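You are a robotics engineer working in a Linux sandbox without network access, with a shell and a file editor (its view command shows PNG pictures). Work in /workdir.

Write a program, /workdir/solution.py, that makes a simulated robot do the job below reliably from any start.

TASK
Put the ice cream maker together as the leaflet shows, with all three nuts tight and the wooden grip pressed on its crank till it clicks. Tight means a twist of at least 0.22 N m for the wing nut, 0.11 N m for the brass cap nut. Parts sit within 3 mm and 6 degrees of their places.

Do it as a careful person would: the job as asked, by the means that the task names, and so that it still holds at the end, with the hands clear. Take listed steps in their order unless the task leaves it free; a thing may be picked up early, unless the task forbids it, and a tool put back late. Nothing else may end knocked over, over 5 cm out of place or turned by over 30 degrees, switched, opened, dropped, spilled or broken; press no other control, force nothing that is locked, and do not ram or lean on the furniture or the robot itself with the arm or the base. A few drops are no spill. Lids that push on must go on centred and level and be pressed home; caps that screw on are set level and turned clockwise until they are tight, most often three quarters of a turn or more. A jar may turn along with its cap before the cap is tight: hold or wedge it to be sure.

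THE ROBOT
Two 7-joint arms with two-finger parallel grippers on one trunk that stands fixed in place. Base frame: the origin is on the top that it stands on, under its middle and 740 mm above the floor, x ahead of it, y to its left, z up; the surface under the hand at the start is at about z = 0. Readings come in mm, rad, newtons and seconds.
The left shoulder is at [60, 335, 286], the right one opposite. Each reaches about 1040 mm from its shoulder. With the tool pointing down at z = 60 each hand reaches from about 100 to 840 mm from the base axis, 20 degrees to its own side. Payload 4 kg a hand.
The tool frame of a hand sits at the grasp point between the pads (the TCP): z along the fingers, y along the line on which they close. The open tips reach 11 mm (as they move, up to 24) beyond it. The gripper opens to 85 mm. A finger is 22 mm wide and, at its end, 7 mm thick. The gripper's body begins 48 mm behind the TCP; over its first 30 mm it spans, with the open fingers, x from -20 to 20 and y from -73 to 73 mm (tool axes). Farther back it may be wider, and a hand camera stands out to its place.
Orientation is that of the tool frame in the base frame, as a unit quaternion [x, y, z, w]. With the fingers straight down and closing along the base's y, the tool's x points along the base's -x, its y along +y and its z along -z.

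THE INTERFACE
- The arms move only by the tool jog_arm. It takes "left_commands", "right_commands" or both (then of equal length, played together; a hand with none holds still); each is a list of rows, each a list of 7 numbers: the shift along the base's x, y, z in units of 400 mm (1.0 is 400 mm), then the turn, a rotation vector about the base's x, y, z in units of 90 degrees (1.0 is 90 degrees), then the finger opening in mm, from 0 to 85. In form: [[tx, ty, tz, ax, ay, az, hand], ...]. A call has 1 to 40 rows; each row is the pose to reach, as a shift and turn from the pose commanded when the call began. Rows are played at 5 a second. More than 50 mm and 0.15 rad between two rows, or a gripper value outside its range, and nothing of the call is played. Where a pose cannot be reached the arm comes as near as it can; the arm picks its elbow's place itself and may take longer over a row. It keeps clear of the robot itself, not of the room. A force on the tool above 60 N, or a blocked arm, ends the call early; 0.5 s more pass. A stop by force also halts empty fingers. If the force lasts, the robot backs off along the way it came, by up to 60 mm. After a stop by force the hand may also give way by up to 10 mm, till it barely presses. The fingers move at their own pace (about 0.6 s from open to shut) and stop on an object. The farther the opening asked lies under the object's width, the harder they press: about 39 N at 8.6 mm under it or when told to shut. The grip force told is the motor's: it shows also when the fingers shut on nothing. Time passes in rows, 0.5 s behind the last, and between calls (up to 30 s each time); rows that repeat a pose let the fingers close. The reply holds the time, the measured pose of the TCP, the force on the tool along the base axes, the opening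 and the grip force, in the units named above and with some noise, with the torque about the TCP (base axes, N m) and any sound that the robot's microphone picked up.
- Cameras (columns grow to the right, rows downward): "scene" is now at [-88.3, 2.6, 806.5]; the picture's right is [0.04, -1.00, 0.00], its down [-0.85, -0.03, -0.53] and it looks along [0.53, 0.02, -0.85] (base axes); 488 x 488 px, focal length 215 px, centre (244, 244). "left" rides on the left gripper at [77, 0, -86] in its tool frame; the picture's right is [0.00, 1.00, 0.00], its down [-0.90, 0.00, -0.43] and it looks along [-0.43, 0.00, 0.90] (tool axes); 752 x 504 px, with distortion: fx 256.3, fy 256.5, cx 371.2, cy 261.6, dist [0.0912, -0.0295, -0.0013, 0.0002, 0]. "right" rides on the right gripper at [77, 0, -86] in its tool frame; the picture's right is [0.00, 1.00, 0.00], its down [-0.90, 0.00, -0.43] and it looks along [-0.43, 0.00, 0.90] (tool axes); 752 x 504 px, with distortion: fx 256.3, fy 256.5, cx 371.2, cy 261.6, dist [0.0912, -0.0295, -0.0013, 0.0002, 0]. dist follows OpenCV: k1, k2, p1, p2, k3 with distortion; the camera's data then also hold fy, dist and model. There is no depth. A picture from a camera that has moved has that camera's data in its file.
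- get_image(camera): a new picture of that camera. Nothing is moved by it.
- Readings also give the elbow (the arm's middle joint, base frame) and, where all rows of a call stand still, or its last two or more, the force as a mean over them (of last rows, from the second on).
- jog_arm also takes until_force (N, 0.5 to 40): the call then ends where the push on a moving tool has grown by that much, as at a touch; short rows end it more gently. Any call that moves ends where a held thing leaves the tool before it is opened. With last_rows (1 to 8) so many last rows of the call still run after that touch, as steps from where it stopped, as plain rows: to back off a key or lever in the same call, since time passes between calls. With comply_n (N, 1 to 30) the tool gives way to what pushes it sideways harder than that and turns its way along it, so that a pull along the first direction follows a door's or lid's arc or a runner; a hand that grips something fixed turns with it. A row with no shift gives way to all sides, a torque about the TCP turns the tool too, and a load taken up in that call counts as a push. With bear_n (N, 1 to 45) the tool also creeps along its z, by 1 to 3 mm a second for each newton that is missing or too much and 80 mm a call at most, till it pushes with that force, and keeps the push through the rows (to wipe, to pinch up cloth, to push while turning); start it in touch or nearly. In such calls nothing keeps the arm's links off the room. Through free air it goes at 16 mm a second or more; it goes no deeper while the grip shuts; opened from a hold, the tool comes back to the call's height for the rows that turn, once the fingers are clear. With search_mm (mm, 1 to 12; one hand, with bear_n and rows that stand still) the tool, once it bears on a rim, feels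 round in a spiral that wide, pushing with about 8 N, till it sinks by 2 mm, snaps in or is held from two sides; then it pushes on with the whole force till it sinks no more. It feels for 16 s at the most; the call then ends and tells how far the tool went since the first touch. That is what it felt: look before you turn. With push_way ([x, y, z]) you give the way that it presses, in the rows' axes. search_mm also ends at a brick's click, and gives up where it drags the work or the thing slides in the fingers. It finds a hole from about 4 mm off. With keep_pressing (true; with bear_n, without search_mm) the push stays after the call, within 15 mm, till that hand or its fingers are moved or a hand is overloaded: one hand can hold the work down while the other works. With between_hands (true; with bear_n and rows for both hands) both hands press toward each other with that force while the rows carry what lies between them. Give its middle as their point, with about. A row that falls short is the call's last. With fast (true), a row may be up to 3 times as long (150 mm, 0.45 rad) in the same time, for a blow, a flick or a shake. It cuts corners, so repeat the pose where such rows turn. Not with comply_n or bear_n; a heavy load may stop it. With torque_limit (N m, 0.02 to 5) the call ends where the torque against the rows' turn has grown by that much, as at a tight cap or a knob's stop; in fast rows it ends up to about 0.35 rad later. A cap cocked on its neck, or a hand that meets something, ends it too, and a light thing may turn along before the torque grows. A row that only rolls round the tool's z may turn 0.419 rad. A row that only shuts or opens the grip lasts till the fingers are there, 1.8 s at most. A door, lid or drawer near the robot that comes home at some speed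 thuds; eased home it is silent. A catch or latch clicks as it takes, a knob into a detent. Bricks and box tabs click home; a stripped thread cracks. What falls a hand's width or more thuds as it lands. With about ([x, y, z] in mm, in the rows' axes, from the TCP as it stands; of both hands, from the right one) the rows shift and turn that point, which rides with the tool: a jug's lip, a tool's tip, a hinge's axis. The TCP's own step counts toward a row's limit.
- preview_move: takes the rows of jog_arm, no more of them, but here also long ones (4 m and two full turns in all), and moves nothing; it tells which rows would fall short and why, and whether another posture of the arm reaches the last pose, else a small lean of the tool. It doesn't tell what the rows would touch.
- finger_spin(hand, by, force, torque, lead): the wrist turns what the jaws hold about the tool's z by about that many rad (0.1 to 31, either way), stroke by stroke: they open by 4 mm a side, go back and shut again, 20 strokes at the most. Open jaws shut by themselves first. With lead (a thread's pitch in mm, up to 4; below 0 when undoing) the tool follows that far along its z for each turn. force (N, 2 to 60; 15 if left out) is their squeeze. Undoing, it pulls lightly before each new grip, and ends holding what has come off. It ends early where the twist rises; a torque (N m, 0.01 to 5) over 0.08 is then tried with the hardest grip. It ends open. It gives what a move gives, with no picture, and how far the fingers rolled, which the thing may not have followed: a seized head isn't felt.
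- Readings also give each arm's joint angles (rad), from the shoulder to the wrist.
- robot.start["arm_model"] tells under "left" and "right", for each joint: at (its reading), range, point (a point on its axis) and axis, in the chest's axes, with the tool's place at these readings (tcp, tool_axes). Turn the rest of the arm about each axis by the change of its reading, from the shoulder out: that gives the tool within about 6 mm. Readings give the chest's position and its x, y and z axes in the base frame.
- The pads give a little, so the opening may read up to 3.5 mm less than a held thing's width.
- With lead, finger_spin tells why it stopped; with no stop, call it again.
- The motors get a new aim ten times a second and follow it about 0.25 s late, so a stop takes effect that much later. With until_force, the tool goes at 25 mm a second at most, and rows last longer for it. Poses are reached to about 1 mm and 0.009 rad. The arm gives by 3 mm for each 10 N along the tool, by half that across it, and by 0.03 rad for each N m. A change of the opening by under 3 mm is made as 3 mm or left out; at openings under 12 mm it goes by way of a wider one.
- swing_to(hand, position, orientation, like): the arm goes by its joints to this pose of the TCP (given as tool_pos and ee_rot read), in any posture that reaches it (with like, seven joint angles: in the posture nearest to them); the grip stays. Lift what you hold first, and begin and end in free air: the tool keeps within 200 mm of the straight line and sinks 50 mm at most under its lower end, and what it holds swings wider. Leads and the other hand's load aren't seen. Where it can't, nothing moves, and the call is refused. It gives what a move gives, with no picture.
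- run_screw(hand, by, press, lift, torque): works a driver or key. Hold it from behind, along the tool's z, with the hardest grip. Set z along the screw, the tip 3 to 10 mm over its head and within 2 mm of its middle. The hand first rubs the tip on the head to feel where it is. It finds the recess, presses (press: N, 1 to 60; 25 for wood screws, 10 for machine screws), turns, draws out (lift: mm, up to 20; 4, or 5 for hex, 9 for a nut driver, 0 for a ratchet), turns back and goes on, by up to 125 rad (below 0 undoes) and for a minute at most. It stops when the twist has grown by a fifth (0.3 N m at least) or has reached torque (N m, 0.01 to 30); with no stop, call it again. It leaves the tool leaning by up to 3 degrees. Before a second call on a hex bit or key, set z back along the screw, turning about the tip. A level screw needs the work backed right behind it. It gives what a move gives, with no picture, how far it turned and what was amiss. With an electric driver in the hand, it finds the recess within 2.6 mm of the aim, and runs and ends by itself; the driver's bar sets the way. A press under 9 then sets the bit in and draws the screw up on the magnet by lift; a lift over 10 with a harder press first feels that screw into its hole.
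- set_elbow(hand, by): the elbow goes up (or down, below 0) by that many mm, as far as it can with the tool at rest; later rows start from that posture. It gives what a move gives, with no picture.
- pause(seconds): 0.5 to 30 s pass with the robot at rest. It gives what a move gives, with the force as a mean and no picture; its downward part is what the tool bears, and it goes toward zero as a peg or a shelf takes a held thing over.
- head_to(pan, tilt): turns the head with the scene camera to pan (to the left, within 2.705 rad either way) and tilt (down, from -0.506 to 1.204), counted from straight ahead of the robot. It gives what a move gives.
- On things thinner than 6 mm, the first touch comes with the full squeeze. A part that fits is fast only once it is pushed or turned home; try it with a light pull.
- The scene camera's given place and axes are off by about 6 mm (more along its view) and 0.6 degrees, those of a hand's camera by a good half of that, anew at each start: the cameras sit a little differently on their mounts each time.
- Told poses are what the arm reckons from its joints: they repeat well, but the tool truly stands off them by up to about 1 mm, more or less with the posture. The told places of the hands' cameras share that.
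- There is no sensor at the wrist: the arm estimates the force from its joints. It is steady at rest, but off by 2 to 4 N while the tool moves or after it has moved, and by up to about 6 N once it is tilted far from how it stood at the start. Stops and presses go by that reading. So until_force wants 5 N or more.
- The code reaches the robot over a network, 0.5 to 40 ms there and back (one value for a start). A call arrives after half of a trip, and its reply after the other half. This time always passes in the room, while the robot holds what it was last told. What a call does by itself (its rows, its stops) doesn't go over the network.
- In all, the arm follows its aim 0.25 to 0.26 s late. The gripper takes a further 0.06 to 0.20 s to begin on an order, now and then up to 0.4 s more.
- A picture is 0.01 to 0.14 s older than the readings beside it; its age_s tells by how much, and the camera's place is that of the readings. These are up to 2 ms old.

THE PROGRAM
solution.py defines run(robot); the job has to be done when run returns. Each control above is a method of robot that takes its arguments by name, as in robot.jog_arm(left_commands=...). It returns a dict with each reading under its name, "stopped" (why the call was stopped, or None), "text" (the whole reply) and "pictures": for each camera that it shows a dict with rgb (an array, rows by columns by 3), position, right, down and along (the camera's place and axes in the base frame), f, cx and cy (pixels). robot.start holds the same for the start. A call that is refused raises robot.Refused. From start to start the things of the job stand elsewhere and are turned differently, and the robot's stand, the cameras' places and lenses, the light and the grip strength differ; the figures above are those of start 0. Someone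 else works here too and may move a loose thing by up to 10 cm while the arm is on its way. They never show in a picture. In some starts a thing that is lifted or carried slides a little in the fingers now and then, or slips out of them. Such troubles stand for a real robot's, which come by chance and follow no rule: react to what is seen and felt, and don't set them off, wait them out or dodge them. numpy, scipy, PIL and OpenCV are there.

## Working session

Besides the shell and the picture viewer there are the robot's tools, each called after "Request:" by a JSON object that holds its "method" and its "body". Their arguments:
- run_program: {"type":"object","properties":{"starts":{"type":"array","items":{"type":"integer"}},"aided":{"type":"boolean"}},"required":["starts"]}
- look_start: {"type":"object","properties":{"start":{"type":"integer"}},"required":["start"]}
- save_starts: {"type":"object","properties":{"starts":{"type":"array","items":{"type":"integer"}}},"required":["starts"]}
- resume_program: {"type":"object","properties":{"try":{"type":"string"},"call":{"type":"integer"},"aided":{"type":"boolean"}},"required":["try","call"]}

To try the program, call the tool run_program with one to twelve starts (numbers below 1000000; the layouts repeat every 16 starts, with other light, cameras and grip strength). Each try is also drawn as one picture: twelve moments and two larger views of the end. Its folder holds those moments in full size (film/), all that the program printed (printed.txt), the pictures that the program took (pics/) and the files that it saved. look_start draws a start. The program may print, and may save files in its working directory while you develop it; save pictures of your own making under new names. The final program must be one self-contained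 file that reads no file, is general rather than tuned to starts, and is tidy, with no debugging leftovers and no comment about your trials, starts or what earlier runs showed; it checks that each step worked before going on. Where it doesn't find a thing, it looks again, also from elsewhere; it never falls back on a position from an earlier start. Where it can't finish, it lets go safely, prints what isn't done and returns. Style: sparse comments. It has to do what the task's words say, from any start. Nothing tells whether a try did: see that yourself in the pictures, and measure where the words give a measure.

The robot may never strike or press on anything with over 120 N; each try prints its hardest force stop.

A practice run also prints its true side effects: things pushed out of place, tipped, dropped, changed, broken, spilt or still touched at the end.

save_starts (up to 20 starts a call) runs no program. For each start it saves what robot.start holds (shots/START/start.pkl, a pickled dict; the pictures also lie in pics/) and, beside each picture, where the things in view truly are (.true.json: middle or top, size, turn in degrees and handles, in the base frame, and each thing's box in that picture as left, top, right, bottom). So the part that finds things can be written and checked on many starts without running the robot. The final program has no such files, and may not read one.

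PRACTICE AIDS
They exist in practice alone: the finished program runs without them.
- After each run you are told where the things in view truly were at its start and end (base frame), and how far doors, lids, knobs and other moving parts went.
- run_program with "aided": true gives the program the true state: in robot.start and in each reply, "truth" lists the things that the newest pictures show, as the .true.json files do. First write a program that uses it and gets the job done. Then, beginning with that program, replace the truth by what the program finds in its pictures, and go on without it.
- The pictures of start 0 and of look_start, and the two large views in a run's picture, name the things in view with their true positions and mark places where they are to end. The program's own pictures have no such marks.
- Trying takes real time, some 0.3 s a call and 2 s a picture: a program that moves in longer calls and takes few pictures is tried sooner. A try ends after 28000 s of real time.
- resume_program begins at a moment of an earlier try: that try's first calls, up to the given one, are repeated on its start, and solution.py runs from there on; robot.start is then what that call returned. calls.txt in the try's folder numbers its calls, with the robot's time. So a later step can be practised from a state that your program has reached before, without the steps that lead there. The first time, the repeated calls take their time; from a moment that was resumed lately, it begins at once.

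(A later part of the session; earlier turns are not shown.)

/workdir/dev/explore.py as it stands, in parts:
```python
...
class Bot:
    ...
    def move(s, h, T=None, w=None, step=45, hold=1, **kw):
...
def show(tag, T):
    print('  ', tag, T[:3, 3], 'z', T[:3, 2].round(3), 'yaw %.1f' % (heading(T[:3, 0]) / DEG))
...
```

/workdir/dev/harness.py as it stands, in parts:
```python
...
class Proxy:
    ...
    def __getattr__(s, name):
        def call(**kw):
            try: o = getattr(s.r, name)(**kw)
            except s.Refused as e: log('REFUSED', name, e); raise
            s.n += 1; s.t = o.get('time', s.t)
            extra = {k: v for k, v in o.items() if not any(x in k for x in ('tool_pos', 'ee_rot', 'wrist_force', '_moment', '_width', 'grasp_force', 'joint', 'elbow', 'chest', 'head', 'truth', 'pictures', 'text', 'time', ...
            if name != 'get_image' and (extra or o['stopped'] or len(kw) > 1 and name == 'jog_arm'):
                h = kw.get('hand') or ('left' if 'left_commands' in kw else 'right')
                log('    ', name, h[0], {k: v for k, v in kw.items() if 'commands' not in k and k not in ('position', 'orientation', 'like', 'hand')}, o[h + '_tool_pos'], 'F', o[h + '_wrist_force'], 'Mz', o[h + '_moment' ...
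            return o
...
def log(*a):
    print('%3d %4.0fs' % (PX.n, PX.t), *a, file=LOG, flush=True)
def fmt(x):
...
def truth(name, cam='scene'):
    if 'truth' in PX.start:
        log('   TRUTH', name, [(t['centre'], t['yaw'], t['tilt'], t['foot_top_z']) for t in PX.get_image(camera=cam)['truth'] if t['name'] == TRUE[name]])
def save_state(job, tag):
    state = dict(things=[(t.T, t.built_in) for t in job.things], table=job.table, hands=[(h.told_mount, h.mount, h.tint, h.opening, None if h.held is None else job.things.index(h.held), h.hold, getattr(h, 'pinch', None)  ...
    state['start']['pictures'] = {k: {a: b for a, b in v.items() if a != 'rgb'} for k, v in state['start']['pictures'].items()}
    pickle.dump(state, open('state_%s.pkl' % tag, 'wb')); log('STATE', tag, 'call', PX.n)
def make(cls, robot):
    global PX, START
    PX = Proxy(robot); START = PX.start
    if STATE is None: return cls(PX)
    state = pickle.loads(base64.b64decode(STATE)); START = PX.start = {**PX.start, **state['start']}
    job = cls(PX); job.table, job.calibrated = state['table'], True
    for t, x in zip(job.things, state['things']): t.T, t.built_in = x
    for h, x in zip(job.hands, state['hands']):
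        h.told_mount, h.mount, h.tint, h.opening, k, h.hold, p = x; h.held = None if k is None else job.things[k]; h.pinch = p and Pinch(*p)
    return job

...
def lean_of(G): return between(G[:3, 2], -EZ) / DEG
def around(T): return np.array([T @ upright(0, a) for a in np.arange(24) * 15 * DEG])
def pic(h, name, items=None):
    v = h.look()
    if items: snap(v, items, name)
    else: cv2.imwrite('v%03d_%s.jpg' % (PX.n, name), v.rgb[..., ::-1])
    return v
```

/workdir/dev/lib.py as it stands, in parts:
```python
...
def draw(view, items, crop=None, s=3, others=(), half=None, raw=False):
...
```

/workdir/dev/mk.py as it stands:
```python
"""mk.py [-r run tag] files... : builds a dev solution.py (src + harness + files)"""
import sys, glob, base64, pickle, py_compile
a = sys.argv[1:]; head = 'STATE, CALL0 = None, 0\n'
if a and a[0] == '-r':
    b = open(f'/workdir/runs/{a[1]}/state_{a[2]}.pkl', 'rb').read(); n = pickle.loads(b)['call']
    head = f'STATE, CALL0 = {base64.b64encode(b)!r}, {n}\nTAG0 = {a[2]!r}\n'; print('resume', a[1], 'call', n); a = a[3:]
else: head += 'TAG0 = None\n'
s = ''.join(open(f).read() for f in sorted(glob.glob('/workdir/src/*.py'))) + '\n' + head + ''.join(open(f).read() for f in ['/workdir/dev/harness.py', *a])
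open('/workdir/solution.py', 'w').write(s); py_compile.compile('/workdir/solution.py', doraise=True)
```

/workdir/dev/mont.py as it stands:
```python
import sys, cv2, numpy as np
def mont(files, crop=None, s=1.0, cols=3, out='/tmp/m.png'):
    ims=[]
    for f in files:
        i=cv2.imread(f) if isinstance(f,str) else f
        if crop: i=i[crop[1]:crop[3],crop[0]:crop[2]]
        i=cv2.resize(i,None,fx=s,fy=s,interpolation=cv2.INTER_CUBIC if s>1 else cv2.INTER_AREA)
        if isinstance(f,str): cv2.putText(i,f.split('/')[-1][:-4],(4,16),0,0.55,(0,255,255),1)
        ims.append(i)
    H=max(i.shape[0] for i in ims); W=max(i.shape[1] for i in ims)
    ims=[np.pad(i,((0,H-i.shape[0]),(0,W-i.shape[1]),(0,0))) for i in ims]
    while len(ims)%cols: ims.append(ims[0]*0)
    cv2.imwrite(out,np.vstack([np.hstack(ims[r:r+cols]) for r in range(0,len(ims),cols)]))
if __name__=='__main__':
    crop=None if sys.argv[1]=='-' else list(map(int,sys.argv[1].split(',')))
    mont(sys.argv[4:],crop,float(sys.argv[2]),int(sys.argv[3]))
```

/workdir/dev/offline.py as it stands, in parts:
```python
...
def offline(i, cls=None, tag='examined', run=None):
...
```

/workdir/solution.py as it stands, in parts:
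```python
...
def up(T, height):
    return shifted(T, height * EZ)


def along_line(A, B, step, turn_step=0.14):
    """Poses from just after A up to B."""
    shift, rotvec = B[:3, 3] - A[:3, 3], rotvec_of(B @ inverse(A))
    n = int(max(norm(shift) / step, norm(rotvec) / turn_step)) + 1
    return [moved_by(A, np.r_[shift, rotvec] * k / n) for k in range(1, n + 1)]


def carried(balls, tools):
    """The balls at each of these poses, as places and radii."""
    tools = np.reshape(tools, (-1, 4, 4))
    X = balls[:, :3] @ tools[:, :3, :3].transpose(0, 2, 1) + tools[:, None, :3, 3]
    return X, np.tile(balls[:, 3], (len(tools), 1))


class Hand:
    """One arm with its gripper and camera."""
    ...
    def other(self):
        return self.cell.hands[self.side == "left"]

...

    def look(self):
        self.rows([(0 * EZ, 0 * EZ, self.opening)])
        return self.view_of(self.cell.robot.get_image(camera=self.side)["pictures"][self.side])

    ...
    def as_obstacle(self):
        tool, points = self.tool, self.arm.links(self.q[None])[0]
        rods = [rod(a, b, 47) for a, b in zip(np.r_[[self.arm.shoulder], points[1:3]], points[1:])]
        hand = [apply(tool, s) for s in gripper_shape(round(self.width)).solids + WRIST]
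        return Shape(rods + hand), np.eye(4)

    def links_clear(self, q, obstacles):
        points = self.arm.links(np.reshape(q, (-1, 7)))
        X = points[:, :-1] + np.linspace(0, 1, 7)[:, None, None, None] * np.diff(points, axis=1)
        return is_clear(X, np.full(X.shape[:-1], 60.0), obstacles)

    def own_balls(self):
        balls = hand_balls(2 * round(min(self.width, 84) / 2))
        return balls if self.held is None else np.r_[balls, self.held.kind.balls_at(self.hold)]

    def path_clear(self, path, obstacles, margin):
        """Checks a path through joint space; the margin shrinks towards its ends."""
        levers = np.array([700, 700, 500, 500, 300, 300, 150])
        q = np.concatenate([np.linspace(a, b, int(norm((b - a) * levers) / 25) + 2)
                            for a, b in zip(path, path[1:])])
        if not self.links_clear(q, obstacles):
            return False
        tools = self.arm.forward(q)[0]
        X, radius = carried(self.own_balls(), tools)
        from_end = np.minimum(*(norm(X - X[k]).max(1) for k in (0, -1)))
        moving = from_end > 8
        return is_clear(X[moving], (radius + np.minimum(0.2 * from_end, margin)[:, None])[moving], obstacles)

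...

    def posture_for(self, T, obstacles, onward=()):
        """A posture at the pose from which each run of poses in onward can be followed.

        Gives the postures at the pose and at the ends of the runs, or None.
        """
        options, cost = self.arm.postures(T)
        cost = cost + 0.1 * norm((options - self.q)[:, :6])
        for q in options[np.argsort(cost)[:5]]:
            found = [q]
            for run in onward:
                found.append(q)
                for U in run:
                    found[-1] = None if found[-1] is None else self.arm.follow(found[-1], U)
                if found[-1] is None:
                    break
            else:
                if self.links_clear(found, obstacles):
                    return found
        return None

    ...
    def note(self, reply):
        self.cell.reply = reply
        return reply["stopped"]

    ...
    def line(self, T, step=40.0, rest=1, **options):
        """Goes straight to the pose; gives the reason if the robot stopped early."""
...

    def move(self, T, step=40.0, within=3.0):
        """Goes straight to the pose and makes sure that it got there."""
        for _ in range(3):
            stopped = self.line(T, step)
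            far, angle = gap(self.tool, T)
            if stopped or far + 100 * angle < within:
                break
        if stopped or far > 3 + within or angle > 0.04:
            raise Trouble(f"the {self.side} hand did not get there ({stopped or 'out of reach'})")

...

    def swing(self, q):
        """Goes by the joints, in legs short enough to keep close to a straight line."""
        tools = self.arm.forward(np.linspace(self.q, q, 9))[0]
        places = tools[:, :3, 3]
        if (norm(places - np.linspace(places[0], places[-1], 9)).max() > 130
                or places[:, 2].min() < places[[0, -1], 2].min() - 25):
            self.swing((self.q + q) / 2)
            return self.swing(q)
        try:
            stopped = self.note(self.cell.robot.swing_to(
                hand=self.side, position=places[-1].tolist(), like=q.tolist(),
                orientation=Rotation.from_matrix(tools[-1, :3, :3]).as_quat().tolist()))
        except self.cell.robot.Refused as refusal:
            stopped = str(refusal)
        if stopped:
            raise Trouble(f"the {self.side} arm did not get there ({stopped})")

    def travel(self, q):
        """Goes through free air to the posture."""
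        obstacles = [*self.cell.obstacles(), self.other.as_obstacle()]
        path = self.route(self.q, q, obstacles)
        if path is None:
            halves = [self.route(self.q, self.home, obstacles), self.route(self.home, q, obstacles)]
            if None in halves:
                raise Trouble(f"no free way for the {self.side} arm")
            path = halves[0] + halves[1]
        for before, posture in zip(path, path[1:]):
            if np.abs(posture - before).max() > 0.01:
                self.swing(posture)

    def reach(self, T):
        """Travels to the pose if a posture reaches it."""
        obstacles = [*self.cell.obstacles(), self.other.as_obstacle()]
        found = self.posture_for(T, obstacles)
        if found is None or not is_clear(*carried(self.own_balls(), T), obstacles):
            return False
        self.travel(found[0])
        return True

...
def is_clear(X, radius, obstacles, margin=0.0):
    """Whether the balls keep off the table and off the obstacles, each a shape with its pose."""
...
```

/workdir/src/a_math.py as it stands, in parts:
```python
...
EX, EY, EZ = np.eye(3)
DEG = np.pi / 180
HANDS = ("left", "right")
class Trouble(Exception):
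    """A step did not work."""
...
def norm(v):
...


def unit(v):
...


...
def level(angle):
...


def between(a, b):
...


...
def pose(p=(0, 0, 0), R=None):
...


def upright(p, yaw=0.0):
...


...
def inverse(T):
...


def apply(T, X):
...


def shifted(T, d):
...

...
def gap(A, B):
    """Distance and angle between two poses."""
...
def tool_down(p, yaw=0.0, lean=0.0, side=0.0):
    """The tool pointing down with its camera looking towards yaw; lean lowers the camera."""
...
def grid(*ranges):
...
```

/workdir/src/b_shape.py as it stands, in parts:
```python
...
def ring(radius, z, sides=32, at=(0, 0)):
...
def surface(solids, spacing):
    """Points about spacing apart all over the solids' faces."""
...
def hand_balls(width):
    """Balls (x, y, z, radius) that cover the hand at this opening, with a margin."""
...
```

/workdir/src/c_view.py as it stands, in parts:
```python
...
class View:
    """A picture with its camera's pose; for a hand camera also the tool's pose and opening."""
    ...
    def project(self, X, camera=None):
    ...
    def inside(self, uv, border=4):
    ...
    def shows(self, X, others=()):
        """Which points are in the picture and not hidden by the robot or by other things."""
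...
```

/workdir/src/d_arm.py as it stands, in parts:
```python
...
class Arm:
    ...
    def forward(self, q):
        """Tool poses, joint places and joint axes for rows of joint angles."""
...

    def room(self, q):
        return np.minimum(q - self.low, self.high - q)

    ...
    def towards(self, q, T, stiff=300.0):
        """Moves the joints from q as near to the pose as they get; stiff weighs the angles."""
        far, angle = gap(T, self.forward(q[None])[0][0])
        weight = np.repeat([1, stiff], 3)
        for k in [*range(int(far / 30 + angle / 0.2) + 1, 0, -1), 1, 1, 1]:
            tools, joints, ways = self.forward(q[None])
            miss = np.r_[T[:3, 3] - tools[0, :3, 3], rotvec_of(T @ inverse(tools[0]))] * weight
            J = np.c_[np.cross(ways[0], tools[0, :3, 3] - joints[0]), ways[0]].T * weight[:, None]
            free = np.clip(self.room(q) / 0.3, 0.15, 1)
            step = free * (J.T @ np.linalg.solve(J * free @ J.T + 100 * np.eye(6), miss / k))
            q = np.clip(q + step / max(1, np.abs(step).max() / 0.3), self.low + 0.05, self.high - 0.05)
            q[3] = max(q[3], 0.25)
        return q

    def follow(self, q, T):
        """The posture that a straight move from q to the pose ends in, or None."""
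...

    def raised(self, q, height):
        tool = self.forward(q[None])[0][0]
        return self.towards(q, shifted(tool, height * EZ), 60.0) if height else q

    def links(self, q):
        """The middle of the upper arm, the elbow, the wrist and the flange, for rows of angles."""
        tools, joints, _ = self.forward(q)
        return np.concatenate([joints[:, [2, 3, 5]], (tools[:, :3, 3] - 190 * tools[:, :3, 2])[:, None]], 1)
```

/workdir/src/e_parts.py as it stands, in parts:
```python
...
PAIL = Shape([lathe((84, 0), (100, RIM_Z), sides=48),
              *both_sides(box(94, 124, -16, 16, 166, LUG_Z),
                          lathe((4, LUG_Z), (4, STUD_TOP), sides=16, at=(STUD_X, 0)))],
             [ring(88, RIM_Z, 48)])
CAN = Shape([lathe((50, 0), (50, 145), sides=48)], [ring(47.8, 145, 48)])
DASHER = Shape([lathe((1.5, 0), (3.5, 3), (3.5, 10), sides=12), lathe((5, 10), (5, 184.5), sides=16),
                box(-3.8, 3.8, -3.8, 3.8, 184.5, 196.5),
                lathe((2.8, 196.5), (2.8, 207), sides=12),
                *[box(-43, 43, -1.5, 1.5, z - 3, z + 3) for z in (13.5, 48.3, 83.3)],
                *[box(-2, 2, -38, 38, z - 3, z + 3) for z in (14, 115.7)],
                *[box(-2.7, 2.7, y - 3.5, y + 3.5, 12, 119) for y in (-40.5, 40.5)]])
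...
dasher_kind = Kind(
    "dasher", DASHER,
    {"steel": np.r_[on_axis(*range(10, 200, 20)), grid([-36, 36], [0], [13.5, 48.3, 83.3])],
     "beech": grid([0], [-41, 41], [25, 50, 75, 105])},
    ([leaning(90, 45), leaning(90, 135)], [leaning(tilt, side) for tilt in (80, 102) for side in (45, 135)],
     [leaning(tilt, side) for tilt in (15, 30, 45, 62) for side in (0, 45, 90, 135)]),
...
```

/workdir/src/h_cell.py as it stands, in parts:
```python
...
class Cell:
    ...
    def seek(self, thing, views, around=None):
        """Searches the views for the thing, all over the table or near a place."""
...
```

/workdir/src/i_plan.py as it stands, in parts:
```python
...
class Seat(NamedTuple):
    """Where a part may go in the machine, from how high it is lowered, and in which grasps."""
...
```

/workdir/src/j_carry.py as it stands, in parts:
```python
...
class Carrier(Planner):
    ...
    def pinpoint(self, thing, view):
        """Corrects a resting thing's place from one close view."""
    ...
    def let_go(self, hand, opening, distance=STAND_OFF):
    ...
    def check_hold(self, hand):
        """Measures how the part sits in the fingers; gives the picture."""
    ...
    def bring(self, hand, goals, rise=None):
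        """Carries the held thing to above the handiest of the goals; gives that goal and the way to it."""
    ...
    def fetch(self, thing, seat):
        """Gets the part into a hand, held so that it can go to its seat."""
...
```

```bash
cd /workdir && cat > dev/show.sh <<'EOF'
#!/bin/sh
# show.sh [run] : log of the newest (or given) run without plain moves, and a montage of its overlays
R=${1:-$(ls -d /workdir/runs/* | tail -1)}; [ -d "$R" ] || R=/workdir/runs/$1
cut -c1-${W:-230} $R/log.txt | tail -${N:-70}; cat $R/printed.txt | tail -5
F=$(ls $R/v*.jpg 2>/dev/null | tail -${P:-15}); [ -n "$F" ] && python3 /workdir/dev/mont.py - ${S:-0.6} 5 $F
EOF
chmod +x dev/show.sh; dev/show.sh
```

```text
 32   92s study pail -> [1] [363.8 -68.5   0.4] z[-0.001  0.003  1.   ] yaw 42.6 like 0.81 
 35   95s study pail -> [2] [364.3 -68.7   0.4] z[-0.001  0.004  1.   ] yaw 42.7 like 0.81 0.83 
 38   99s study can -> [1] [167.8  81.6   7.8] z[ 0.006 -0.006  1.   ] yaw 2.9 like 0.91 
 41  108s study can -> [2] [167.8  81.5   7.6] z[0.01  0.002 1.   ] yaw 2.9 like 0.89 0.91 
 41  108s plan can -> [5] right cost 0.1 lean 0/-0 pinch [ 12.8  47.6 135. ] w2 at [-0.   0.  12.8] final 
 45  113s study can -> [3] [168.7  81.    7.8] z[0.005 0.005 1.   ] yaw 2.9 like 0.91 0.90 0.84 
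 45  113s pinpoint can -> None [170.2  81.3   7.7] z[-0.002  0.001  1.   ] yaw 2.9 
 49  119s      jog_arm r {'until_force': 8} [180.4, 129.9, 156.4] F [0.1, 0.0, 1.0] Mz 0.05 w 21.6  
 53  123s check_hold -> . can pinch at [ 0.4  0.6 13.2] axis [-0.    -0.011 -1.   ] w 2.4 sup 0.93 
 53  123s pick can -> True  
 57  129s check_hold -> . can pinch at [ 0.8  0.8 12.9] axis [ 0.    -0.011 -1.   ] w 2.4 sup 0.90 
 60  136s      jog_arm r {'until_force': 7} [413.5, -70.4, 164.0] F [-0.4, -0.5, -2.3] Mz -0.07 w 2.4 row 16 (right hand): the force on the tool changed by as much as was asked; 's line, as far along as the tool  
 60  136s can [365.  -67.3  16.1] z[0. 0. 1.] yaw -77.8
 63  139s    TRUTH can [([365.0, -68.0, 89.0], 61.0, 0, [16.0, 161.0])]
 63  139s STATE can call 63
 68  145s study dasher -> [1] [285.9 109.5  42.7] z[ 0.921 -0.373 -0.113] yaw 75.2 like 0.84 
 73  158s study dasher -> [2] [285.6 109.4  42.9] z[ 0.921 -0.373 -0.116] yaw 75.5 like 0.84 0.80 
 73  158s plan dasher -> [5] left cost 5.5 lean 41/-18 pinch [  0.   0. 168.] w10 at [ 0.   0.  12.9] final 
 79  192s study dasher -> [3] [286.1 109.1  44.3] z[ 0.921 -0.376 -0.105] yaw 74.6 like 0.81 0.80 0.79 
 79  192s pinpoint dasher -> None [284.6 109.2  43.4] z[ 0.918 -0.378 -0.116] yaw 75.2 
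 81  196s      jog_arm l {'until_force': 8} [447.1, 45.9, 33.8] F [0.6, 0.1, 1.2] Mz 0.2 w 29.5  
 85  200s check_hold -> . dasher pinch at [-0.4 -0.  13.3] axis [-0.866 -0.003 -0.5  ] w 9.6 sup 0.91 
 85  200s pick dasher -> True  (1.5s)
 93  230s check_hold -> . dasher pinch at [-0.1  0.  12.3] axis [-0.839 -0.001 -0.543] w 9.6 sup 0.90 
 96  233s check_hold -> . dasher pinch at [-0.   0.  12.2] axis [-0.839 -0.001 -0.544] w 9.6 sup 0.89 
 98  234s    TRUTH dasher [([364.0, -68.0, 276.0], -123.0, 0, [173.0, 380.0])]
 99  236s      jog_arm l {'until_force': 7} [354.2, -67.8, 324.9] F [-0.3, 0.0, -2.2] Mz 0.16 w 9.6 row 7 (left hand): the force on the tool changed by as much as was asked; 's line, as far along as the tool go 
 99  236s STATE dasher_in call 99
100  237s      jog_arm l {'until_force': 6} [353.7, -67.7, 324.7] F [-0.9, -0.6, -3.1] Mz 0.07 w 9.6 row 3 (left hand): the force on the tool changed by as much as was asked; 's line, as far along as the tool go 
100  237s dasher [364.6 -68.  150.1] z[-0.003  0.     1.   ] yaw 58.0
101  237s    TRUTH dasher [([364.0, -68.0, 254.0], -123.0, 0, [150.0, 357.0])]
104  240s    TRUTH dasher [([391.0, 12.0, 166.0], 127.0, 91, [119.0, 212.0])]
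106  241s STATE dasher call 106
```

View /tmp/m.png

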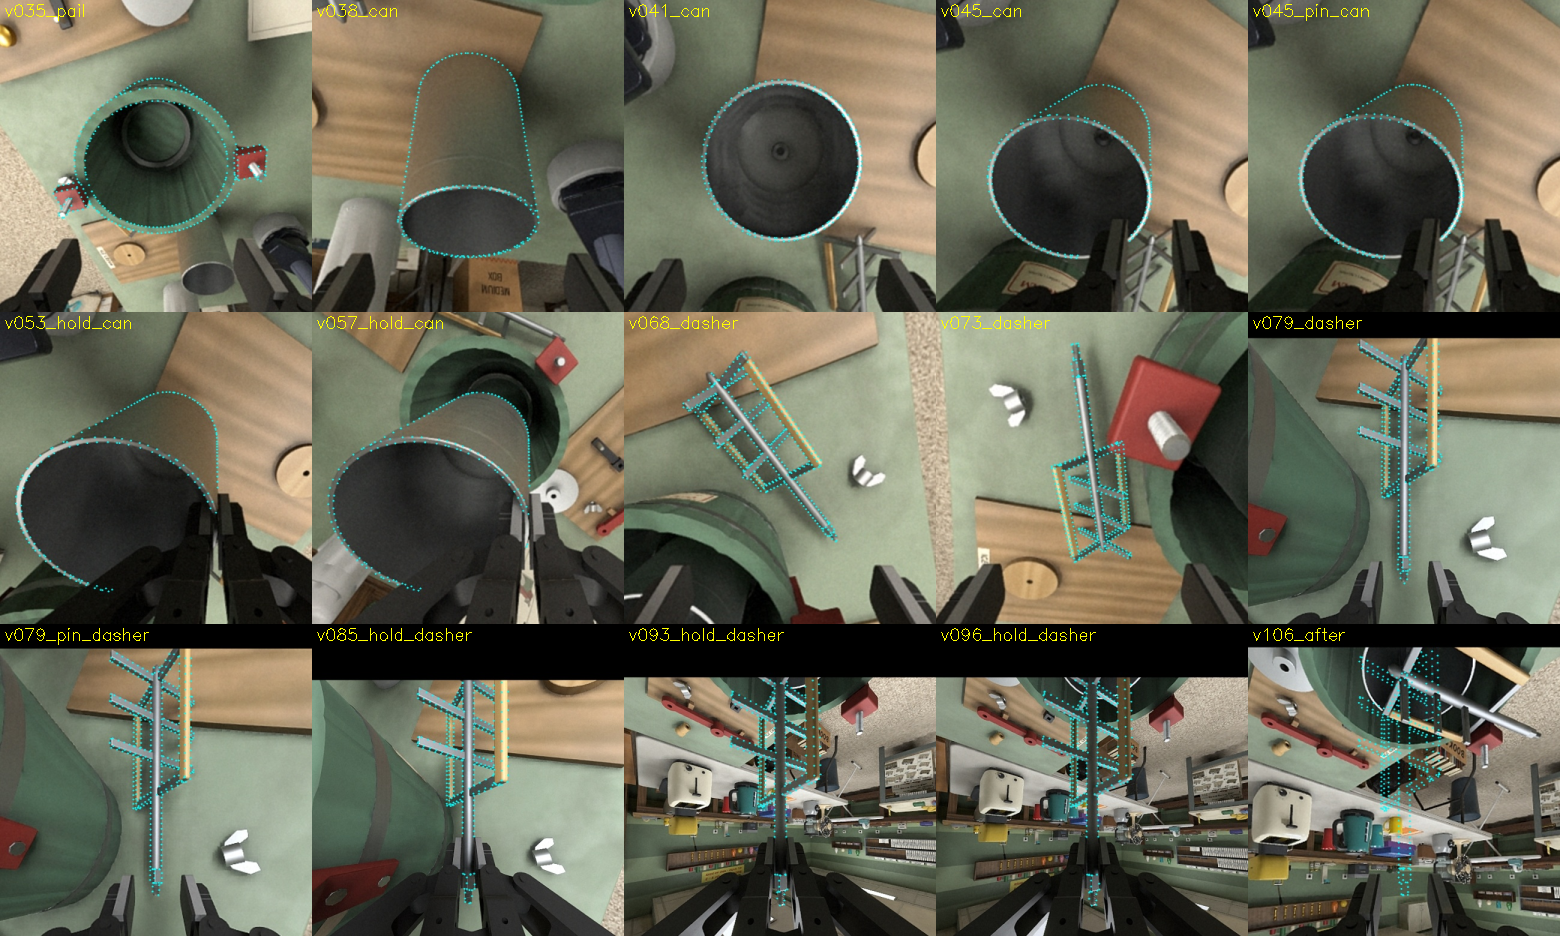

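```bash
cd /workdir && cat >> dev/offline.py <<'EOF'
def vload(run, name):
    z = pickle.load(open(glob.glob(f'/workdir/runs/{run}/{name}*.pkl')[0], 'rb'))
    return View(z[0], z[1], z[2], z[5], (), z[3]), z[4]
EOF
cat > /tmp/t.py <<'EOF'
exec(open('/workdir/dev/offline.py').read())
P = upright([364.3, -68.7, 0], 42.7 * DEG)
mont([draw(vload('016_start28', n)[0], [(PAIL, P), (CAN, P @ pose([0, 0, 16]))], s=1) for n in ('v068', 'v073', 'v079_d', 'v085', 'v093', 'v106')], s=0.7, cols=3)
EOF
python3 /tmp/t.py; sed -n 60,100p runs/016_start28/calls.txt | cut -c1-100 | tr '\n' ';'
```

```text
60 135.8 s jog_arm;61 137.2 s jog_arm;62 138.9 s jog_arm;63 138.9 s get_image;64 141.4 s swing_to;65 142.7 s swing_to;66 144.4 s jog_arm;67 145.1 s jog_arm;68 145.2 s get_image;69 147.1 s swing_to;70 155.5 s swing_to;71 156.8 s swing_to;72 157.5 s jog_arm;73 157.5 s get_image;74 170.5 s swing_to;75 187.9 s swing_to;76 189.5 s swing_to;77 191.2 s jog_arm;78 191.9 s jog_arm;79 192.0 s get_image;80 193.6 s jog_arm;81 196.3 s jog_arm;82 197.8 s jog_arm;83 199.6 s jog_arm;84 200.3 s jog_arm;85 200.3 s get_image;86 211.5 s swing_to;87 220.4 s swing_to;88 222.6 s swing_to;89 225.4 s swing_to;90 228.3 s swing_to;91 229.6 s swing_to;92 230.3 s jog_arm;93 230.3 s get_image;94 231.9 s jog_arm;95 232.6 s jog_arm;96 232.6 s get_image;97 234.2 s jog_arm;98 234.2 s get_image;99 236.1 s jog_arm;100 237.2 s jog_arm;
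```

View /tmp/m.png

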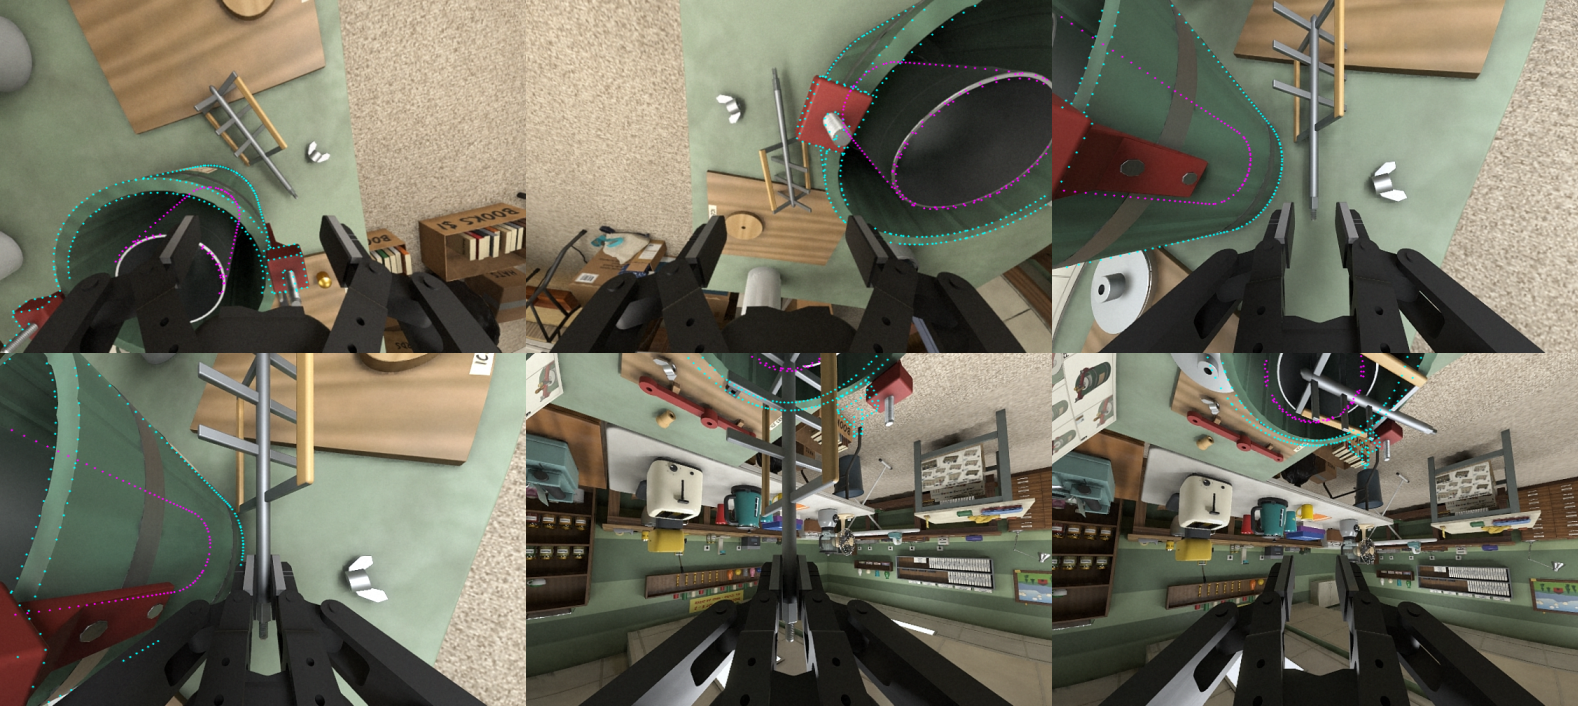

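```bash
cd /workdir && cat > /tmp/x8.py <<'EOF'
def run(robot):
    c = make(Carrier, robot)
    try: go(c)
    except Exception: log(traceback.format_exc())
def go(c):
    at = lambda z, x=0: c.pail.T @ pose([x, 0, z])
    seat = Seat(around(at(18)), 165, lambda G, p: p.point[2] > 150 and lean_of(G) < 65 and G[2, 0] < 0.01)
    h = c.fetch(c.dasher, seat); save_state(c, 'held')
    sw = Hand.swing
    def swing(s, q):
        q0 = s.q; sw(s, q); log('swing', np.array2string(q0, precision=2), '->', np.array2string(s.q, precision=2), 'dev %.2f' % np.abs(s.q - q).max(), fmt(s.tool)); truth('pail')
    Hand.swing = swing
    goal, way = c.bring(h, seat.poses, seat.rise)
EOF
python3 dev/mk.py -r 016_start28 can /tmp/x8.py
```

```text
resume 016_start28 call 63
```

Request:
{"method": "resume_program", "body": {"try": "016_start28", "call": 63, "aided": true}}

```text
start 28: the program ran to its end; ended at 229 s after 36 calls; force stops 0; side effects: ic dasher is still touched; picture: runs/017_start28/film.png
truly, at the start (base frame, mm): ice cream pail middle [364.0, -68.0, 104.0], turned -138.0 degrees; cream can middle [169.0, 82.0, 81.0], turned 141.0 degrees; dasher middle [381.0, 71.0, 32.0], turned -105.0 degrees; can lid middle [461.0, -243.0, 21.0], turned 138.0 degrees; cross frame middle [651.0, -262.0, 29.0], turned -135.0 degrees; crank arm middle [569.0, -163.0, 26.0], turned 135.0 degrees; wing nut middle [467.0, 109.0, 8.0], turned 171.0 degrees; wing nut middle [548.0, -287.0, 16.0], turned 4.0 degrees; brass cap nut middle [608.0, -82.0, 18.0], turned -180.0 degrees; crank grip middle [676.0, -382.0, 12.0], turned 117.0 degrees; ice cream parts board middle [590.0, -202.0, 9.0], turned 135.0 degrees; ice cream maker leaflet middle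 [388.0, -464.0, 133.0], turned 133.0 degrees; ice cream parts board middle [217.0, 185.0, 9.0], turned 138.0 degrees
truly, at the end (base frame, mm): ice cream pail middle [360.0, -56.0, 104.0], turned -128.0 degrees; cream can middle [361.0, -57.0, 89.0], turned 74.0 degrees; dasher middle [360.0, -68.0, 284.0], turned -125.0 degrees; can lid middle [461.0, -243.0, 21.0], turned 138.0 degrees; cross frame middle [651.0, -262.0, 29.0], turned -135.0 degrees; crank arm middle [569.0, -163.0, 26.0], turned 135.0 degrees; wing nut middle [467.0, 109.0, 8.0], turned 171.0 degrees; wing nut middle [548.0, -287.0, 16.0], turned 4.0 degrees; brass cap nut middle [608.0, -82.0, 18.0], turned -180.0 degrees; crank grip middle [676.0, -382.0, 12.0], turned 117.0 degrees; ice cream maker leaflet middle [388.0, -464.0, 133.0], turned 133.0 degrees; ice cream parts board middle [590.0, -202.0, 9.0], turned 135.0 degrees
```

```bash
cd /workdir && N=16 dev/show.sh
```

```text
 86  211s swing [ 0.64  1.15  0.53  0.98 -0.67  1.83 -2.82] -> [ 0.86  0.52  0.96  0.99 -0.27  1.91  0.1 ] dev 0.02 [482.3 195.5 418.7] z[-0.088  0.161 -0.983] yaw -6.6
 87  211s    TRUTH pail [([360.0, -56.0, 104.0], -128.0, 0, [0.0, 207.0])]
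 88  220s swing [ 0.86  0.52  0.96  0.99 -0.27  1.91  0.1 ] -> [ 1.13 -0.17  1.33  0.99  0.21  2.    2.94] dev 0.07 [340.3 486.6 577.3] z[ 0.166  0.065 -0.984] yaw -149.7
 89  220s    TRUTH pail [([360.0, -56.0, 104.0], -128.0, 0, [0.0, 207.0])]
 89  220s swing [ 0.64  1.15  0.53  0.98 -0.67  1.83 -2.82] -> [ 1.13 -0.17  1.33  0.99  0.21  2.    2.94] dev 0.07 [340.3 486.6 577.3] z[ 0.166  0.065 -0.984] yaw -149.7
 90  220s    TRUTH pail [([360.0, -56.0, 104.0], -128.0, 0, [0.0, 207.0])]
 91  222s swing [ 1.13 -0.17  1.33  0.99  0.21  2.    2.94] -> [ 0.92 -0.32  1.03  1.6   0.28  1.7   2.77] dev 0.02 [299.8 470.1 420.3] z[ 0.002 -0.001 -1.   ] yaw -151.0
 92  222s    TRUTH pail [([360.0, -56.0, 104.0], -128.0, 0, [0.0, 207.0])]
 93  225s swing [ 0.92 -0.32  1.03  1.6   0.28  1.7   2.77] -> [ 1.16 -0.04  0.46  1.65  0.69  1.51  2.04] dev 0.04 [426.5 281.1 450.9] z[ 0.421  0.454 -0.785] yaw -164.2
 94  225s    TRUTH pail [([360.0, -56.0, 104.0], -128.0, 0, [0.0, 207.0])]
 95  228s swing [ 1.16 -0.04  0.46  1.65  0.69  1.51  2.04] -> [ 1.47  0.23 -0.05  1.71  1.11  1.32  1.29] dev 0.01 [351.6 -68.2 428.4] z[ 0.863 -0.034 -0.504] yaw 177.8
 96  228s    TRUTH pail [([360.0, -56.0, 104.0], -128.0, 0, [0.0, 207.0])]
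 96  228s swing [ 0.92 -0.32  1.03  1.6   0.28  1.7   2.77] -> [ 1.47  0.23 -0.05  1.71  1.11  1.32  1.29] dev 0.01 [351.6 -68.2 428.4] z[ 0.863 -0.034 -0.504] yaw 177.8
 97  228s    TRUTH pail [([360.0, -56.0, 104.0], -128.0, 0, [0.0, 207.0])]
 98  229s swing [ 1.47  0.23 -0.05  1.71  1.11  1.32  1.29] -> [ 1.47  0.31 -0.05  1.85  1.18  1.23  1.08] dev 0.01 [351.8 -67.9 358.2] z[ 0.867 -0.032 -0.498] yaw 177.8
 99  229s    TRUTH pail [([360.0, -56.0, 104.0], -128.0, 0, [0.0, 207.0])]
```

```bash
cd /workdir && cat > /tmp/t.py <<'EOF'
exec(open('/workdir/dev/offline.py').read())
c = offline(12, Carrier, 'held', '/workdir/runs/017_start28'); st = pickle.load(open('/workdir/runs/017_start28/state_held.pkl', 'rb'))
h = c.hands[0]; hold = st['hands'][0][5]
q = np.linspace([0.64,1.15,0.53,0.98,-0.67,1.83,-2.82], [0.86,0.52,0.96,0.99,-0.27,1.91,0.1], 21)
tree = cKDTree(apply(c.pail.T, surface(PAIL.solids, 3)))
for T in h.arm.forward(q)[0]:
    X = apply(T @ hold, dasher_kind.skin); d = tree.query(X)[0]; B = apply(T, hand_balls(10)[:, :3]); e = tree.query(B)[0]
    print(T[:3, 3].round(), 'dasher', d.min().round(), X[d.argmin()].round(), 'hand', e.min().round(), hand_balls(10)[e.argmin()].round())
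EOF
python3 /tmp/t.py | head -14
```

```text
[449.  46.  84.] dasher 18.0 [380.  38.  55.] hand 11.0 [ 30. -40. -58.   7.]
[456.  51.  99.] dasher 29.0 [387.  49.  68.] hand 14.0 [ 30. -40. -58.   7.]
[461.  56. 114.] dasher 40.0 [394.  60.  82.] hand 14.0 [ 14. -37. -33.   7.]
[467.  61. 130.] dasher 51.0 [402.  71.  95.] hand 16.0 [-14. -37. -18.   7.]
[472.  66. 147.] dasher 43.0 [477.  42. 141.] hand 16.0 [-14. -37. -18.   7.]
[477.  72. 163.] dasher 40.0 [479.  47. 159.] hand 26.0 [-14. -37. -18.   7.]
[481.  77. 180.] dasher 43.0 [480.  52. 177.] hand 41.0 [-11. -12.  25.   1.]
[484.  83. 197.] dasher 50.0 [480.  58. 196.] hand 49.0 [-11. -12.  25.   1.]
[488.  90. 214.] dasher 62.0 [488.  55. 215.] hand 60.0 [-11. -12.  25.   1.]
[490.  96. 232.] dasher 71.0 [486.  62. 234.] hand 75.0 [-11.  -5.  25.   1.]
[492. 103. 249.] dasher 84.0 [484.  70. 253.] hand 89.0 [-11.  12.  25.   1.]
[494. 110. 267.] dasher 100.0 [481.  79. 271.] hand 103.0 [-11.  12.  25.   1.]
[495. 118. 284.] dasher 118.0 [478.  88. 289.] hand 116.0 [-11.  12.  25.   1.]
[495. 126. 301.] dasher 137.0 [474.  99. 307.] hand 130.0 [-11.  12.  25.   1.]
```

```bash
cd /workdir && python3 - <<'EOF'
p='src/g_hand.py'; s=open(p).read()
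a=s.index("    def path_clear(self"); b=s.index("    def posture_for(self")
s=s[:a]+'''    def swing_clear(self, start, goal, obstacles, margin):
        levers = np.array([700, 700, 500, 500, 300, 300, 150])
        q = np.linspace(start, goal, int(norm((goal - start) * levers) / 30) + 2)
        X, radius = carried(self.own_balls(), self.arm.forward(q)[0])
        return self.links_clear(q, obstacles) and is_clear(X, radius + margin, obstacles)

    def line_clear(self, A, B, obstacles):
        return is_clear(*carried(self.own_balls(), along_line(A, B, 10)), obstacles)

    def exits(self, q, obstacles, margin):
        """Postures in free air to which a straight move leads from q, the nearest first."""
        tool = self.arm.tool_at(q)
        for height in (0, 50, 110, 180, 270):
            for aside in (0 * EZ, *ring(0.4 * height, 0, 8), *ring(height, 0, 8)) if height else (0 * EZ,):
                end = self.arm.towards(q, shifted(tool, height * EZ + aside), 60.0) if height else q
                if self.swing_clear(end, end, obstacles, margin):
                    if self.line_clear(tool, self.arm.tool_at(end), obstacles):
                        yield end
                        break

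    def route(self, goal, obstacles):
        """Postures to swing through, from one straight out of here to one straight before the goal."""
        for margin in (40, 20):
            ends = self.exits(self.q, obstacles, margin), self.exits(goal, obstacles, margin)
            first, last = [], []
            for _ in range(5):
                for found, more in zip((first, last), ends):
                    found.extend(itertools.islice(more, 1))
                if first and last and self.swing_clear(first[-1], last[-1], obstacles, margin):
                    return first[-1], last[-1]
            halves = [next((q for q in found if self.swing_clear(q, self.home, obstacles, margin)), None)
                      for found in (first, last)]
            if all(q is not None for q in halves):
                return halves[0], self.home, halves[1]
        raise Trouble(f"no free way for the {self.side} arm")

'''+s[b:]
a=s.index("    def travel(self"); b=s.index("    def reach(self")
s=s[:a]+'''    def travel(self, q):
        """Goes to the posture: straight out into free air, by the joints, and straight in."""
        path = self.route(q, [*self.cell.obstacles(), self.other.as_obstacle()])
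        if norm(path[0] - self.q) > 0.01:
            self.move(self.arm.tool_at(path[0]), within=12)
        for posture in path[1:]:
            self.swing(posture)
        if norm(path[-1] - q) > 0.01:
            self.move(self.arm.tool_at(q), within=6)

'''+s[b:]
s=s.replace("if stopped or far > 3 + within or angle > 0.04:","if stopped or far + 100 * angle > 5 + 2 * within:")
s=s.replace('''        picture = self.cell.robot''','''        picture = self.cell.robot''')
s=s.replace('''    def look(self):''','''    def view_from(self, T):
        """What the camera would cover with the tool at this pose."""
        return View(self.cell.robot.start["pictures"][self.side], T @ self.mount, T, self.width)

    def look(self):''')
open(p,'w').write(s)
p='src/d_arm.py'; s=open(p).read()
a=s.index("    def raised(self"); b=s.index("    def links(self")
s=s[:a]+s[b:]
s=s.replace("self.forward(q[None])[0][0]","self.tool_at(q)")
s=s.replace("    def room(self, q):","    def tool_at(self, q):\n        return self.forward(q[None])[0][0]\n\n    def room(self, q):")
open(p,'w').write(s)
p='dev/harness.py'; s=open(p).read()
s=s.replace("START = PX.start = {**PX.start, **state['start']}","START = PX.start = {**PX.start, **state['start']}\n    for k in HANDS: START['pictures'][k]['rgb'] = np.zeros((504, 752, 3), np.uint8)")
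open(p,'w').write(s)
p='src/j_carry.py'; s=open(p).read()
s+='''
    def sight(self, hand, X):
        """Moves a little so that the camera sees these points of the machine past the held part."""
        A, obstacles = hand.tool, self.obstacles()
        ahead = unit((A @ hand.mount)[:3, 2] * [1, 1, 0])
        options = []
        for along, across, rise in grid([0, 40, 80, -40, -80, -120], [0, -45, 45], [0, 50]):
            T = shifted(A, along * ahead + across * np.cross(EZ, ahead) + rise * EZ)
            view = hand.view_from(T)
            shown = view.shows(X, [(hand.held.kind.shape, T @ hand.hold)] if hand.held else ())
            shown &= view.inside(view.project(X), 25)
            options.append((gap(A, T)[0] / 500 + 0.6 * between(view.eye - X.mean(0), EZ) - 2 * shown.mean(), T))
        for _, T in sorted(options, key=lambda option: option[0]):
            if hand.arm.follow(hand.q, T) is not None and hand.line_clear(A, T, obstacles):
                hand.move(T)
                break
        view = self.check_hold(hand) if hand.held else hand.look()
        if not self.follow(self.pail, [view]) and not self.seek(self.pail, [view], self.pail.middle):
            raise Trouble("the pail is not where it was")
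        self.pinpoint(self.pail, view)
        return view
'''
open(p,'w').write(s)
EOF
cat > /tmp/x8.py <<'EOF'
def run(robot):
    c = make(Carrier, robot)
    try: go(c)
    except Exception: log(traceback.format_exc())
def go(c):
    at = lambda z, x=0: c.pail.T @ pose([x, 0, z])
    seat = Seat(around(at(18)), 165, lambda G, p: p.point[2] > 150 and lean_of(G) < 65 and G[2, 0] < 0.01)
    h = c.fetch(c.dasher, seat)
    goal, way = c.bring(h, seat.poses, seat.rise); P0 = c.pail.T
    c.sight(h, apply(c.pail.T, ring(95, 160, 16))); goal = c.pail.T @ inverse(P0) @ goal; truth('pail')
    tool = goal @ inverse(h.hold)
    h.move(up(tool, 165)); c.check_hold(h); tool = goal @ inverse(h.hold)
    h.move(up(tool, 150)); truth('dasher'); 
    if h.line(up(tool, 25), step=5, until_force=7): return
    save_state(c, 'dasher_in')
    h.line(up(tool, -8), step=1, until_force=6)
    log('dasher', fmt(h.tool @ h.hold)); truth('dasher')
    c.let_go(h, way.opening); c.dasher.built_in = True; truth('dasher')
    pic(h, 'after', [(DASHER, c.dasher.T)]); save_state(c, 'dasher')
    h.reach(tool_down(apply(c.pail.T, [0, 0, 280]) + 77 * level(-1), -1)); pic(h, 'top', [(DASHER, c.dasher.T)]); truth('dasher', h.side)
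EOF
python3 dev/mk.py -r 016_start28 can /tmp/x8.py
```

```text
resume 016_start28 call 63
```

Request:
{"method": "resume_program", "body": {"try": "016_start28", "call": 63, "aided": true}}

```text
start 28: the program ran to its end; ended at 207 s after 27 calls; force stops 0; side effects: ic dasher is still touched; picture: runs/018_start28/film.png
truly, at the start (base frame, mm): ice cream pail middle [364.0, -68.0, 104.0], turned -138.0 degrees; cream can middle [169.0, 82.0, 81.0], turned 141.0 degrees; dasher middle [381.0, 71.0, 32.0], turned -105.0 degrees; can lid middle [461.0, -243.0, 21.0], turned 138.0 degrees; cross frame middle [651.0, -262.0, 29.0], turned -135.0 degrees; crank arm middle [569.0, -163.0, 26.0], turned 135.0 degrees; wing nut middle [467.0, 109.0, 8.0], turned 171.0 degrees; wing nut middle [548.0, -287.0, 16.0], turned 4.0 degrees; brass cap nut middle [608.0, -82.0, 18.0], turned -180.0 degrees; crank grip middle [676.0, -382.0, 12.0], turned 117.0 degrees; ice cream parts board middle [590.0, -202.0, 9.0], turned 135.0 degrees; ice cream maker leaflet middle [388.0, -464.0, 133.0], turned 133.0 degrees; ice cream parts board middle [217.0, 185.0, 9.0], turned 138.0 degrees
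truly, at the end (base frame, mm): ice cream pail middle [364.0, -67.0, 104.0], turned -137.0 degrees; cream can middle [365.0, -68.0, 89.0], turned 65.0 degrees; dasher middle [574.0, 103.0, 303.0], turned -139.0 degrees; can lid middle [461.0, -243.0, 21.0], turned 138.0 degrees; cross frame middle [651.0, -262.0, 29.0], turned -135.0 degrees; crank arm middle [569.0, -163.0, 26.0], turned 135.0 degrees; wing nut middle [467.0, 109.0, 8.0], turned 171.0 degrees; wing nut middle [548.0, -287.0, 16.0], turned 4.0 degrees; brass cap nut middle [608.0, -82.0, 18.0], turned -180.0 degrees; crank grip middle [676.0, -382.0, 12.0], turned 117.0 degrees; ice cream maker leaflet middle [388.0, -464.0, 133.0], turned 133.0 degrees; ice cream parts board middle [590.0, -202.0, 9.0], turned 135.0 degrees
```

```bash
cd /workdir && N=16 P=5 S=0.7 dev/show.sh
```

```text
  File "solution.py", line 1828, in run
    try: go(c)
         ~~^^^
  File "solution.py", line 1834, in go
    goal, way = c.bring(h, seat.poses, seat.rise); P0 = c.pail.T
                ~~~~~~~^^^^^^^^^^^^^^^^^^^^^^^^^^
  File "solution.py", line 1688, in bring
    hand.travel(best[2].above)
    ~~~~~~~~~~~^^^^^^^^^^^^^^^
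  File "solution.py", line 1189, in travel
    self.swing(posture)
    ~~~~~~~~~~^^^^^^^^^
  File "solution.py", line 1181, in swing
    raise Trouble(f"the {self.side} arm did not get there ({stopped})")
<run_path>.Trouble: the left arm did not get there (it found no way there; nothing moved)
```

View /tmp/m.png

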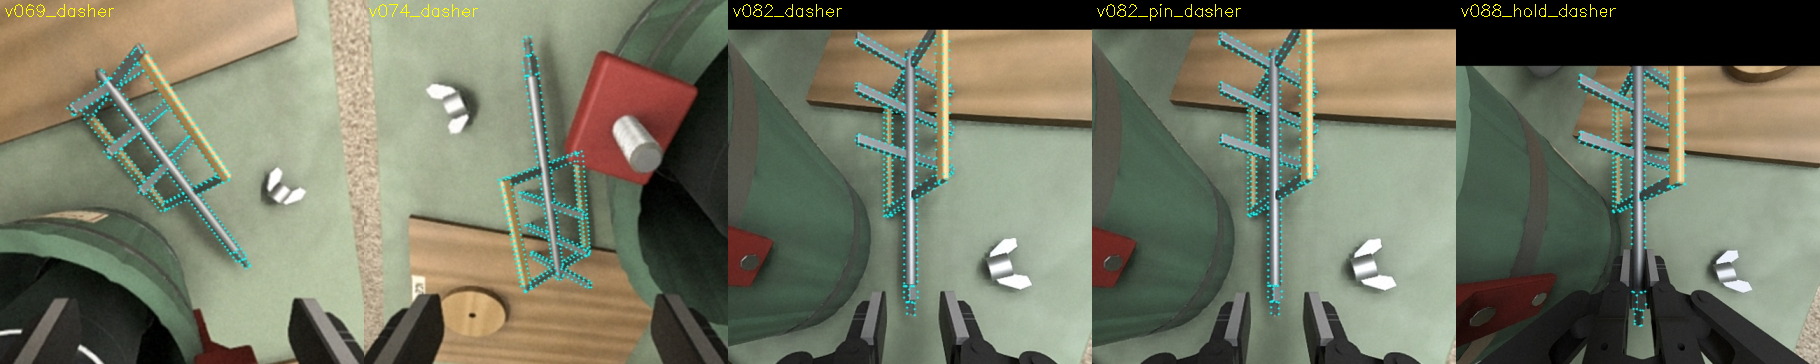

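```bash
cd /workdir && python3 - <<'EOF'
p='src/g_hand.py'; s=open(p).read()
a=s.index("    def swing(self"); b=s.index("    def travel(self")
s=s[:a]+'''    def swing(self, q, splits=4):
        """Goes by the joints, in legs short enough to keep close to a straight line."""
        tools = self.arm.forward(np.linspace(self.q, q, 9))[0]
        places = tools[:, :3, 3]
        straight = (norm(places - np.linspace(places[0], places[-1], 9)).max() < 130
                    and places[:, 2].min() > places[[0, -1], 2].min() - 25)
        if straight:
            try:
                stopped = self.note(self.cell.robot.swing_to(
                    hand=self.side, position=places[-1].tolist(), like=q.tolist(),
                    orientation=Rotation.from_matrix(tools[-1, :3, :3]).as_quat().tolist()))
            except self.cell.robot.Refused:
                stopped = "nothing moved"
            if not stopped:
                return
            if "nothing moved" not in stopped:
                raise Trouble(f"the {self.side} arm did not get there ({stopped})")
        if splits == 0:
            return self.move(tools[-1], within=12)
        self.swing((self.q + q) / 2, splits - 1)
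        self.swing(q, splits - 1)

'''+s[b:]
open(p,'w').write(s)
p='dev/harness.py'; s=open(p).read()
s=s.replace("            except s.Refused as e: log('REFUSED', name, e); raise\n","            except s.Refused as e: log('REFUSED', name, e); raise\n            if name == 'swing_to' and (o['stopped'] or np.abs(np.array(kw['like']) - o[kw['hand'] + '_joint angles']).max() > 0.3): log('SWING', o[kw['hand'] + '_joint angles'], np.round(kw['like'], 2).tolist(), np.round(kw['position']))\n")
open(p,'w').write(s)
EOF
python3 dev/mk.py -r 016_start28 can /tmp/x8.py
```

```text
resume 016_start28 call 63
```

Request:
{"method": "resume_program", "body": {"try": "016_start28", "call": 63, "aided": true}}

```text
start 28: the program ran to its end; ended at 265 s after 60 calls; force stops 0; side effects: none; picture: runs/019_start28/film.png
truly, at the start (base frame, mm): ice cream pail middle [364.0, -68.0, 104.0], turned -138.0 degrees; cream can middle [169.0, 82.0, 81.0], turned 141.0 degrees; dasher middle [381.0, 71.0, 32.0], turned -105.0 degrees; can lid middle [461.0, -243.0, 21.0], turned 138.0 degrees; cross frame middle [651.0, -262.0, 29.0], turned -135.0 degrees; crank arm middle [569.0, -163.0, 26.0], turned 135.0 degrees; wing nut middle [467.0, 109.0, 8.0], turned 171.0 degrees; wing nut middle [548.0, -287.0, 16.0], turned 4.0 degrees; brass cap nut middle [608.0, -82.0, 18.0], turned -180.0 degrees; crank grip middle [676.0, -382.0, 12.0], turned 117.0 degrees; ice cream parts board middle [590.0, -202.0, 9.0], turned 135.0 degrees; ice cream maker leaflet middle [388.0, -464.0, 133.0], turned 133.0 degrees; ice cream parts board middle [217.0, 185.0, 9.0], turned 138.0 degrees
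truly, at the end (base frame, mm): ice cream pail middle [364.0, -67.0, 104.0], turned -137.0 degrees; cream can middle [365.0, -68.0, 89.0], turned 65.0 degrees; dasher middle [366.0, -72.0, 123.0], turned -122.0 degrees; can lid middle [461.0, -243.0, 21.0], turned 138.0 degrees; cross frame middle [651.0, -262.0, 29.0], turned -135.0 degrees; crank arm middle [569.0, -163.0, 26.0], turned 135.0 degrees; wing nut middle [467.0, 109.0, 8.0], turned 171.0 degrees; wing nut middle [548.0, -287.0, 16.0], turned 4.0 degrees; brass cap nut middle [608.0, -82.0, 18.0], turned -180.0 degrees; crank grip middle [676.0, -382.0, 12.0], turned 117.0 degrees; ice cream parts board middle [590.0, -202.0, 9.0], turned 135.0 degrees; ice cream maker leaflet middle [388.0, -464.0, 133.0], turned 133.0 degrees
```

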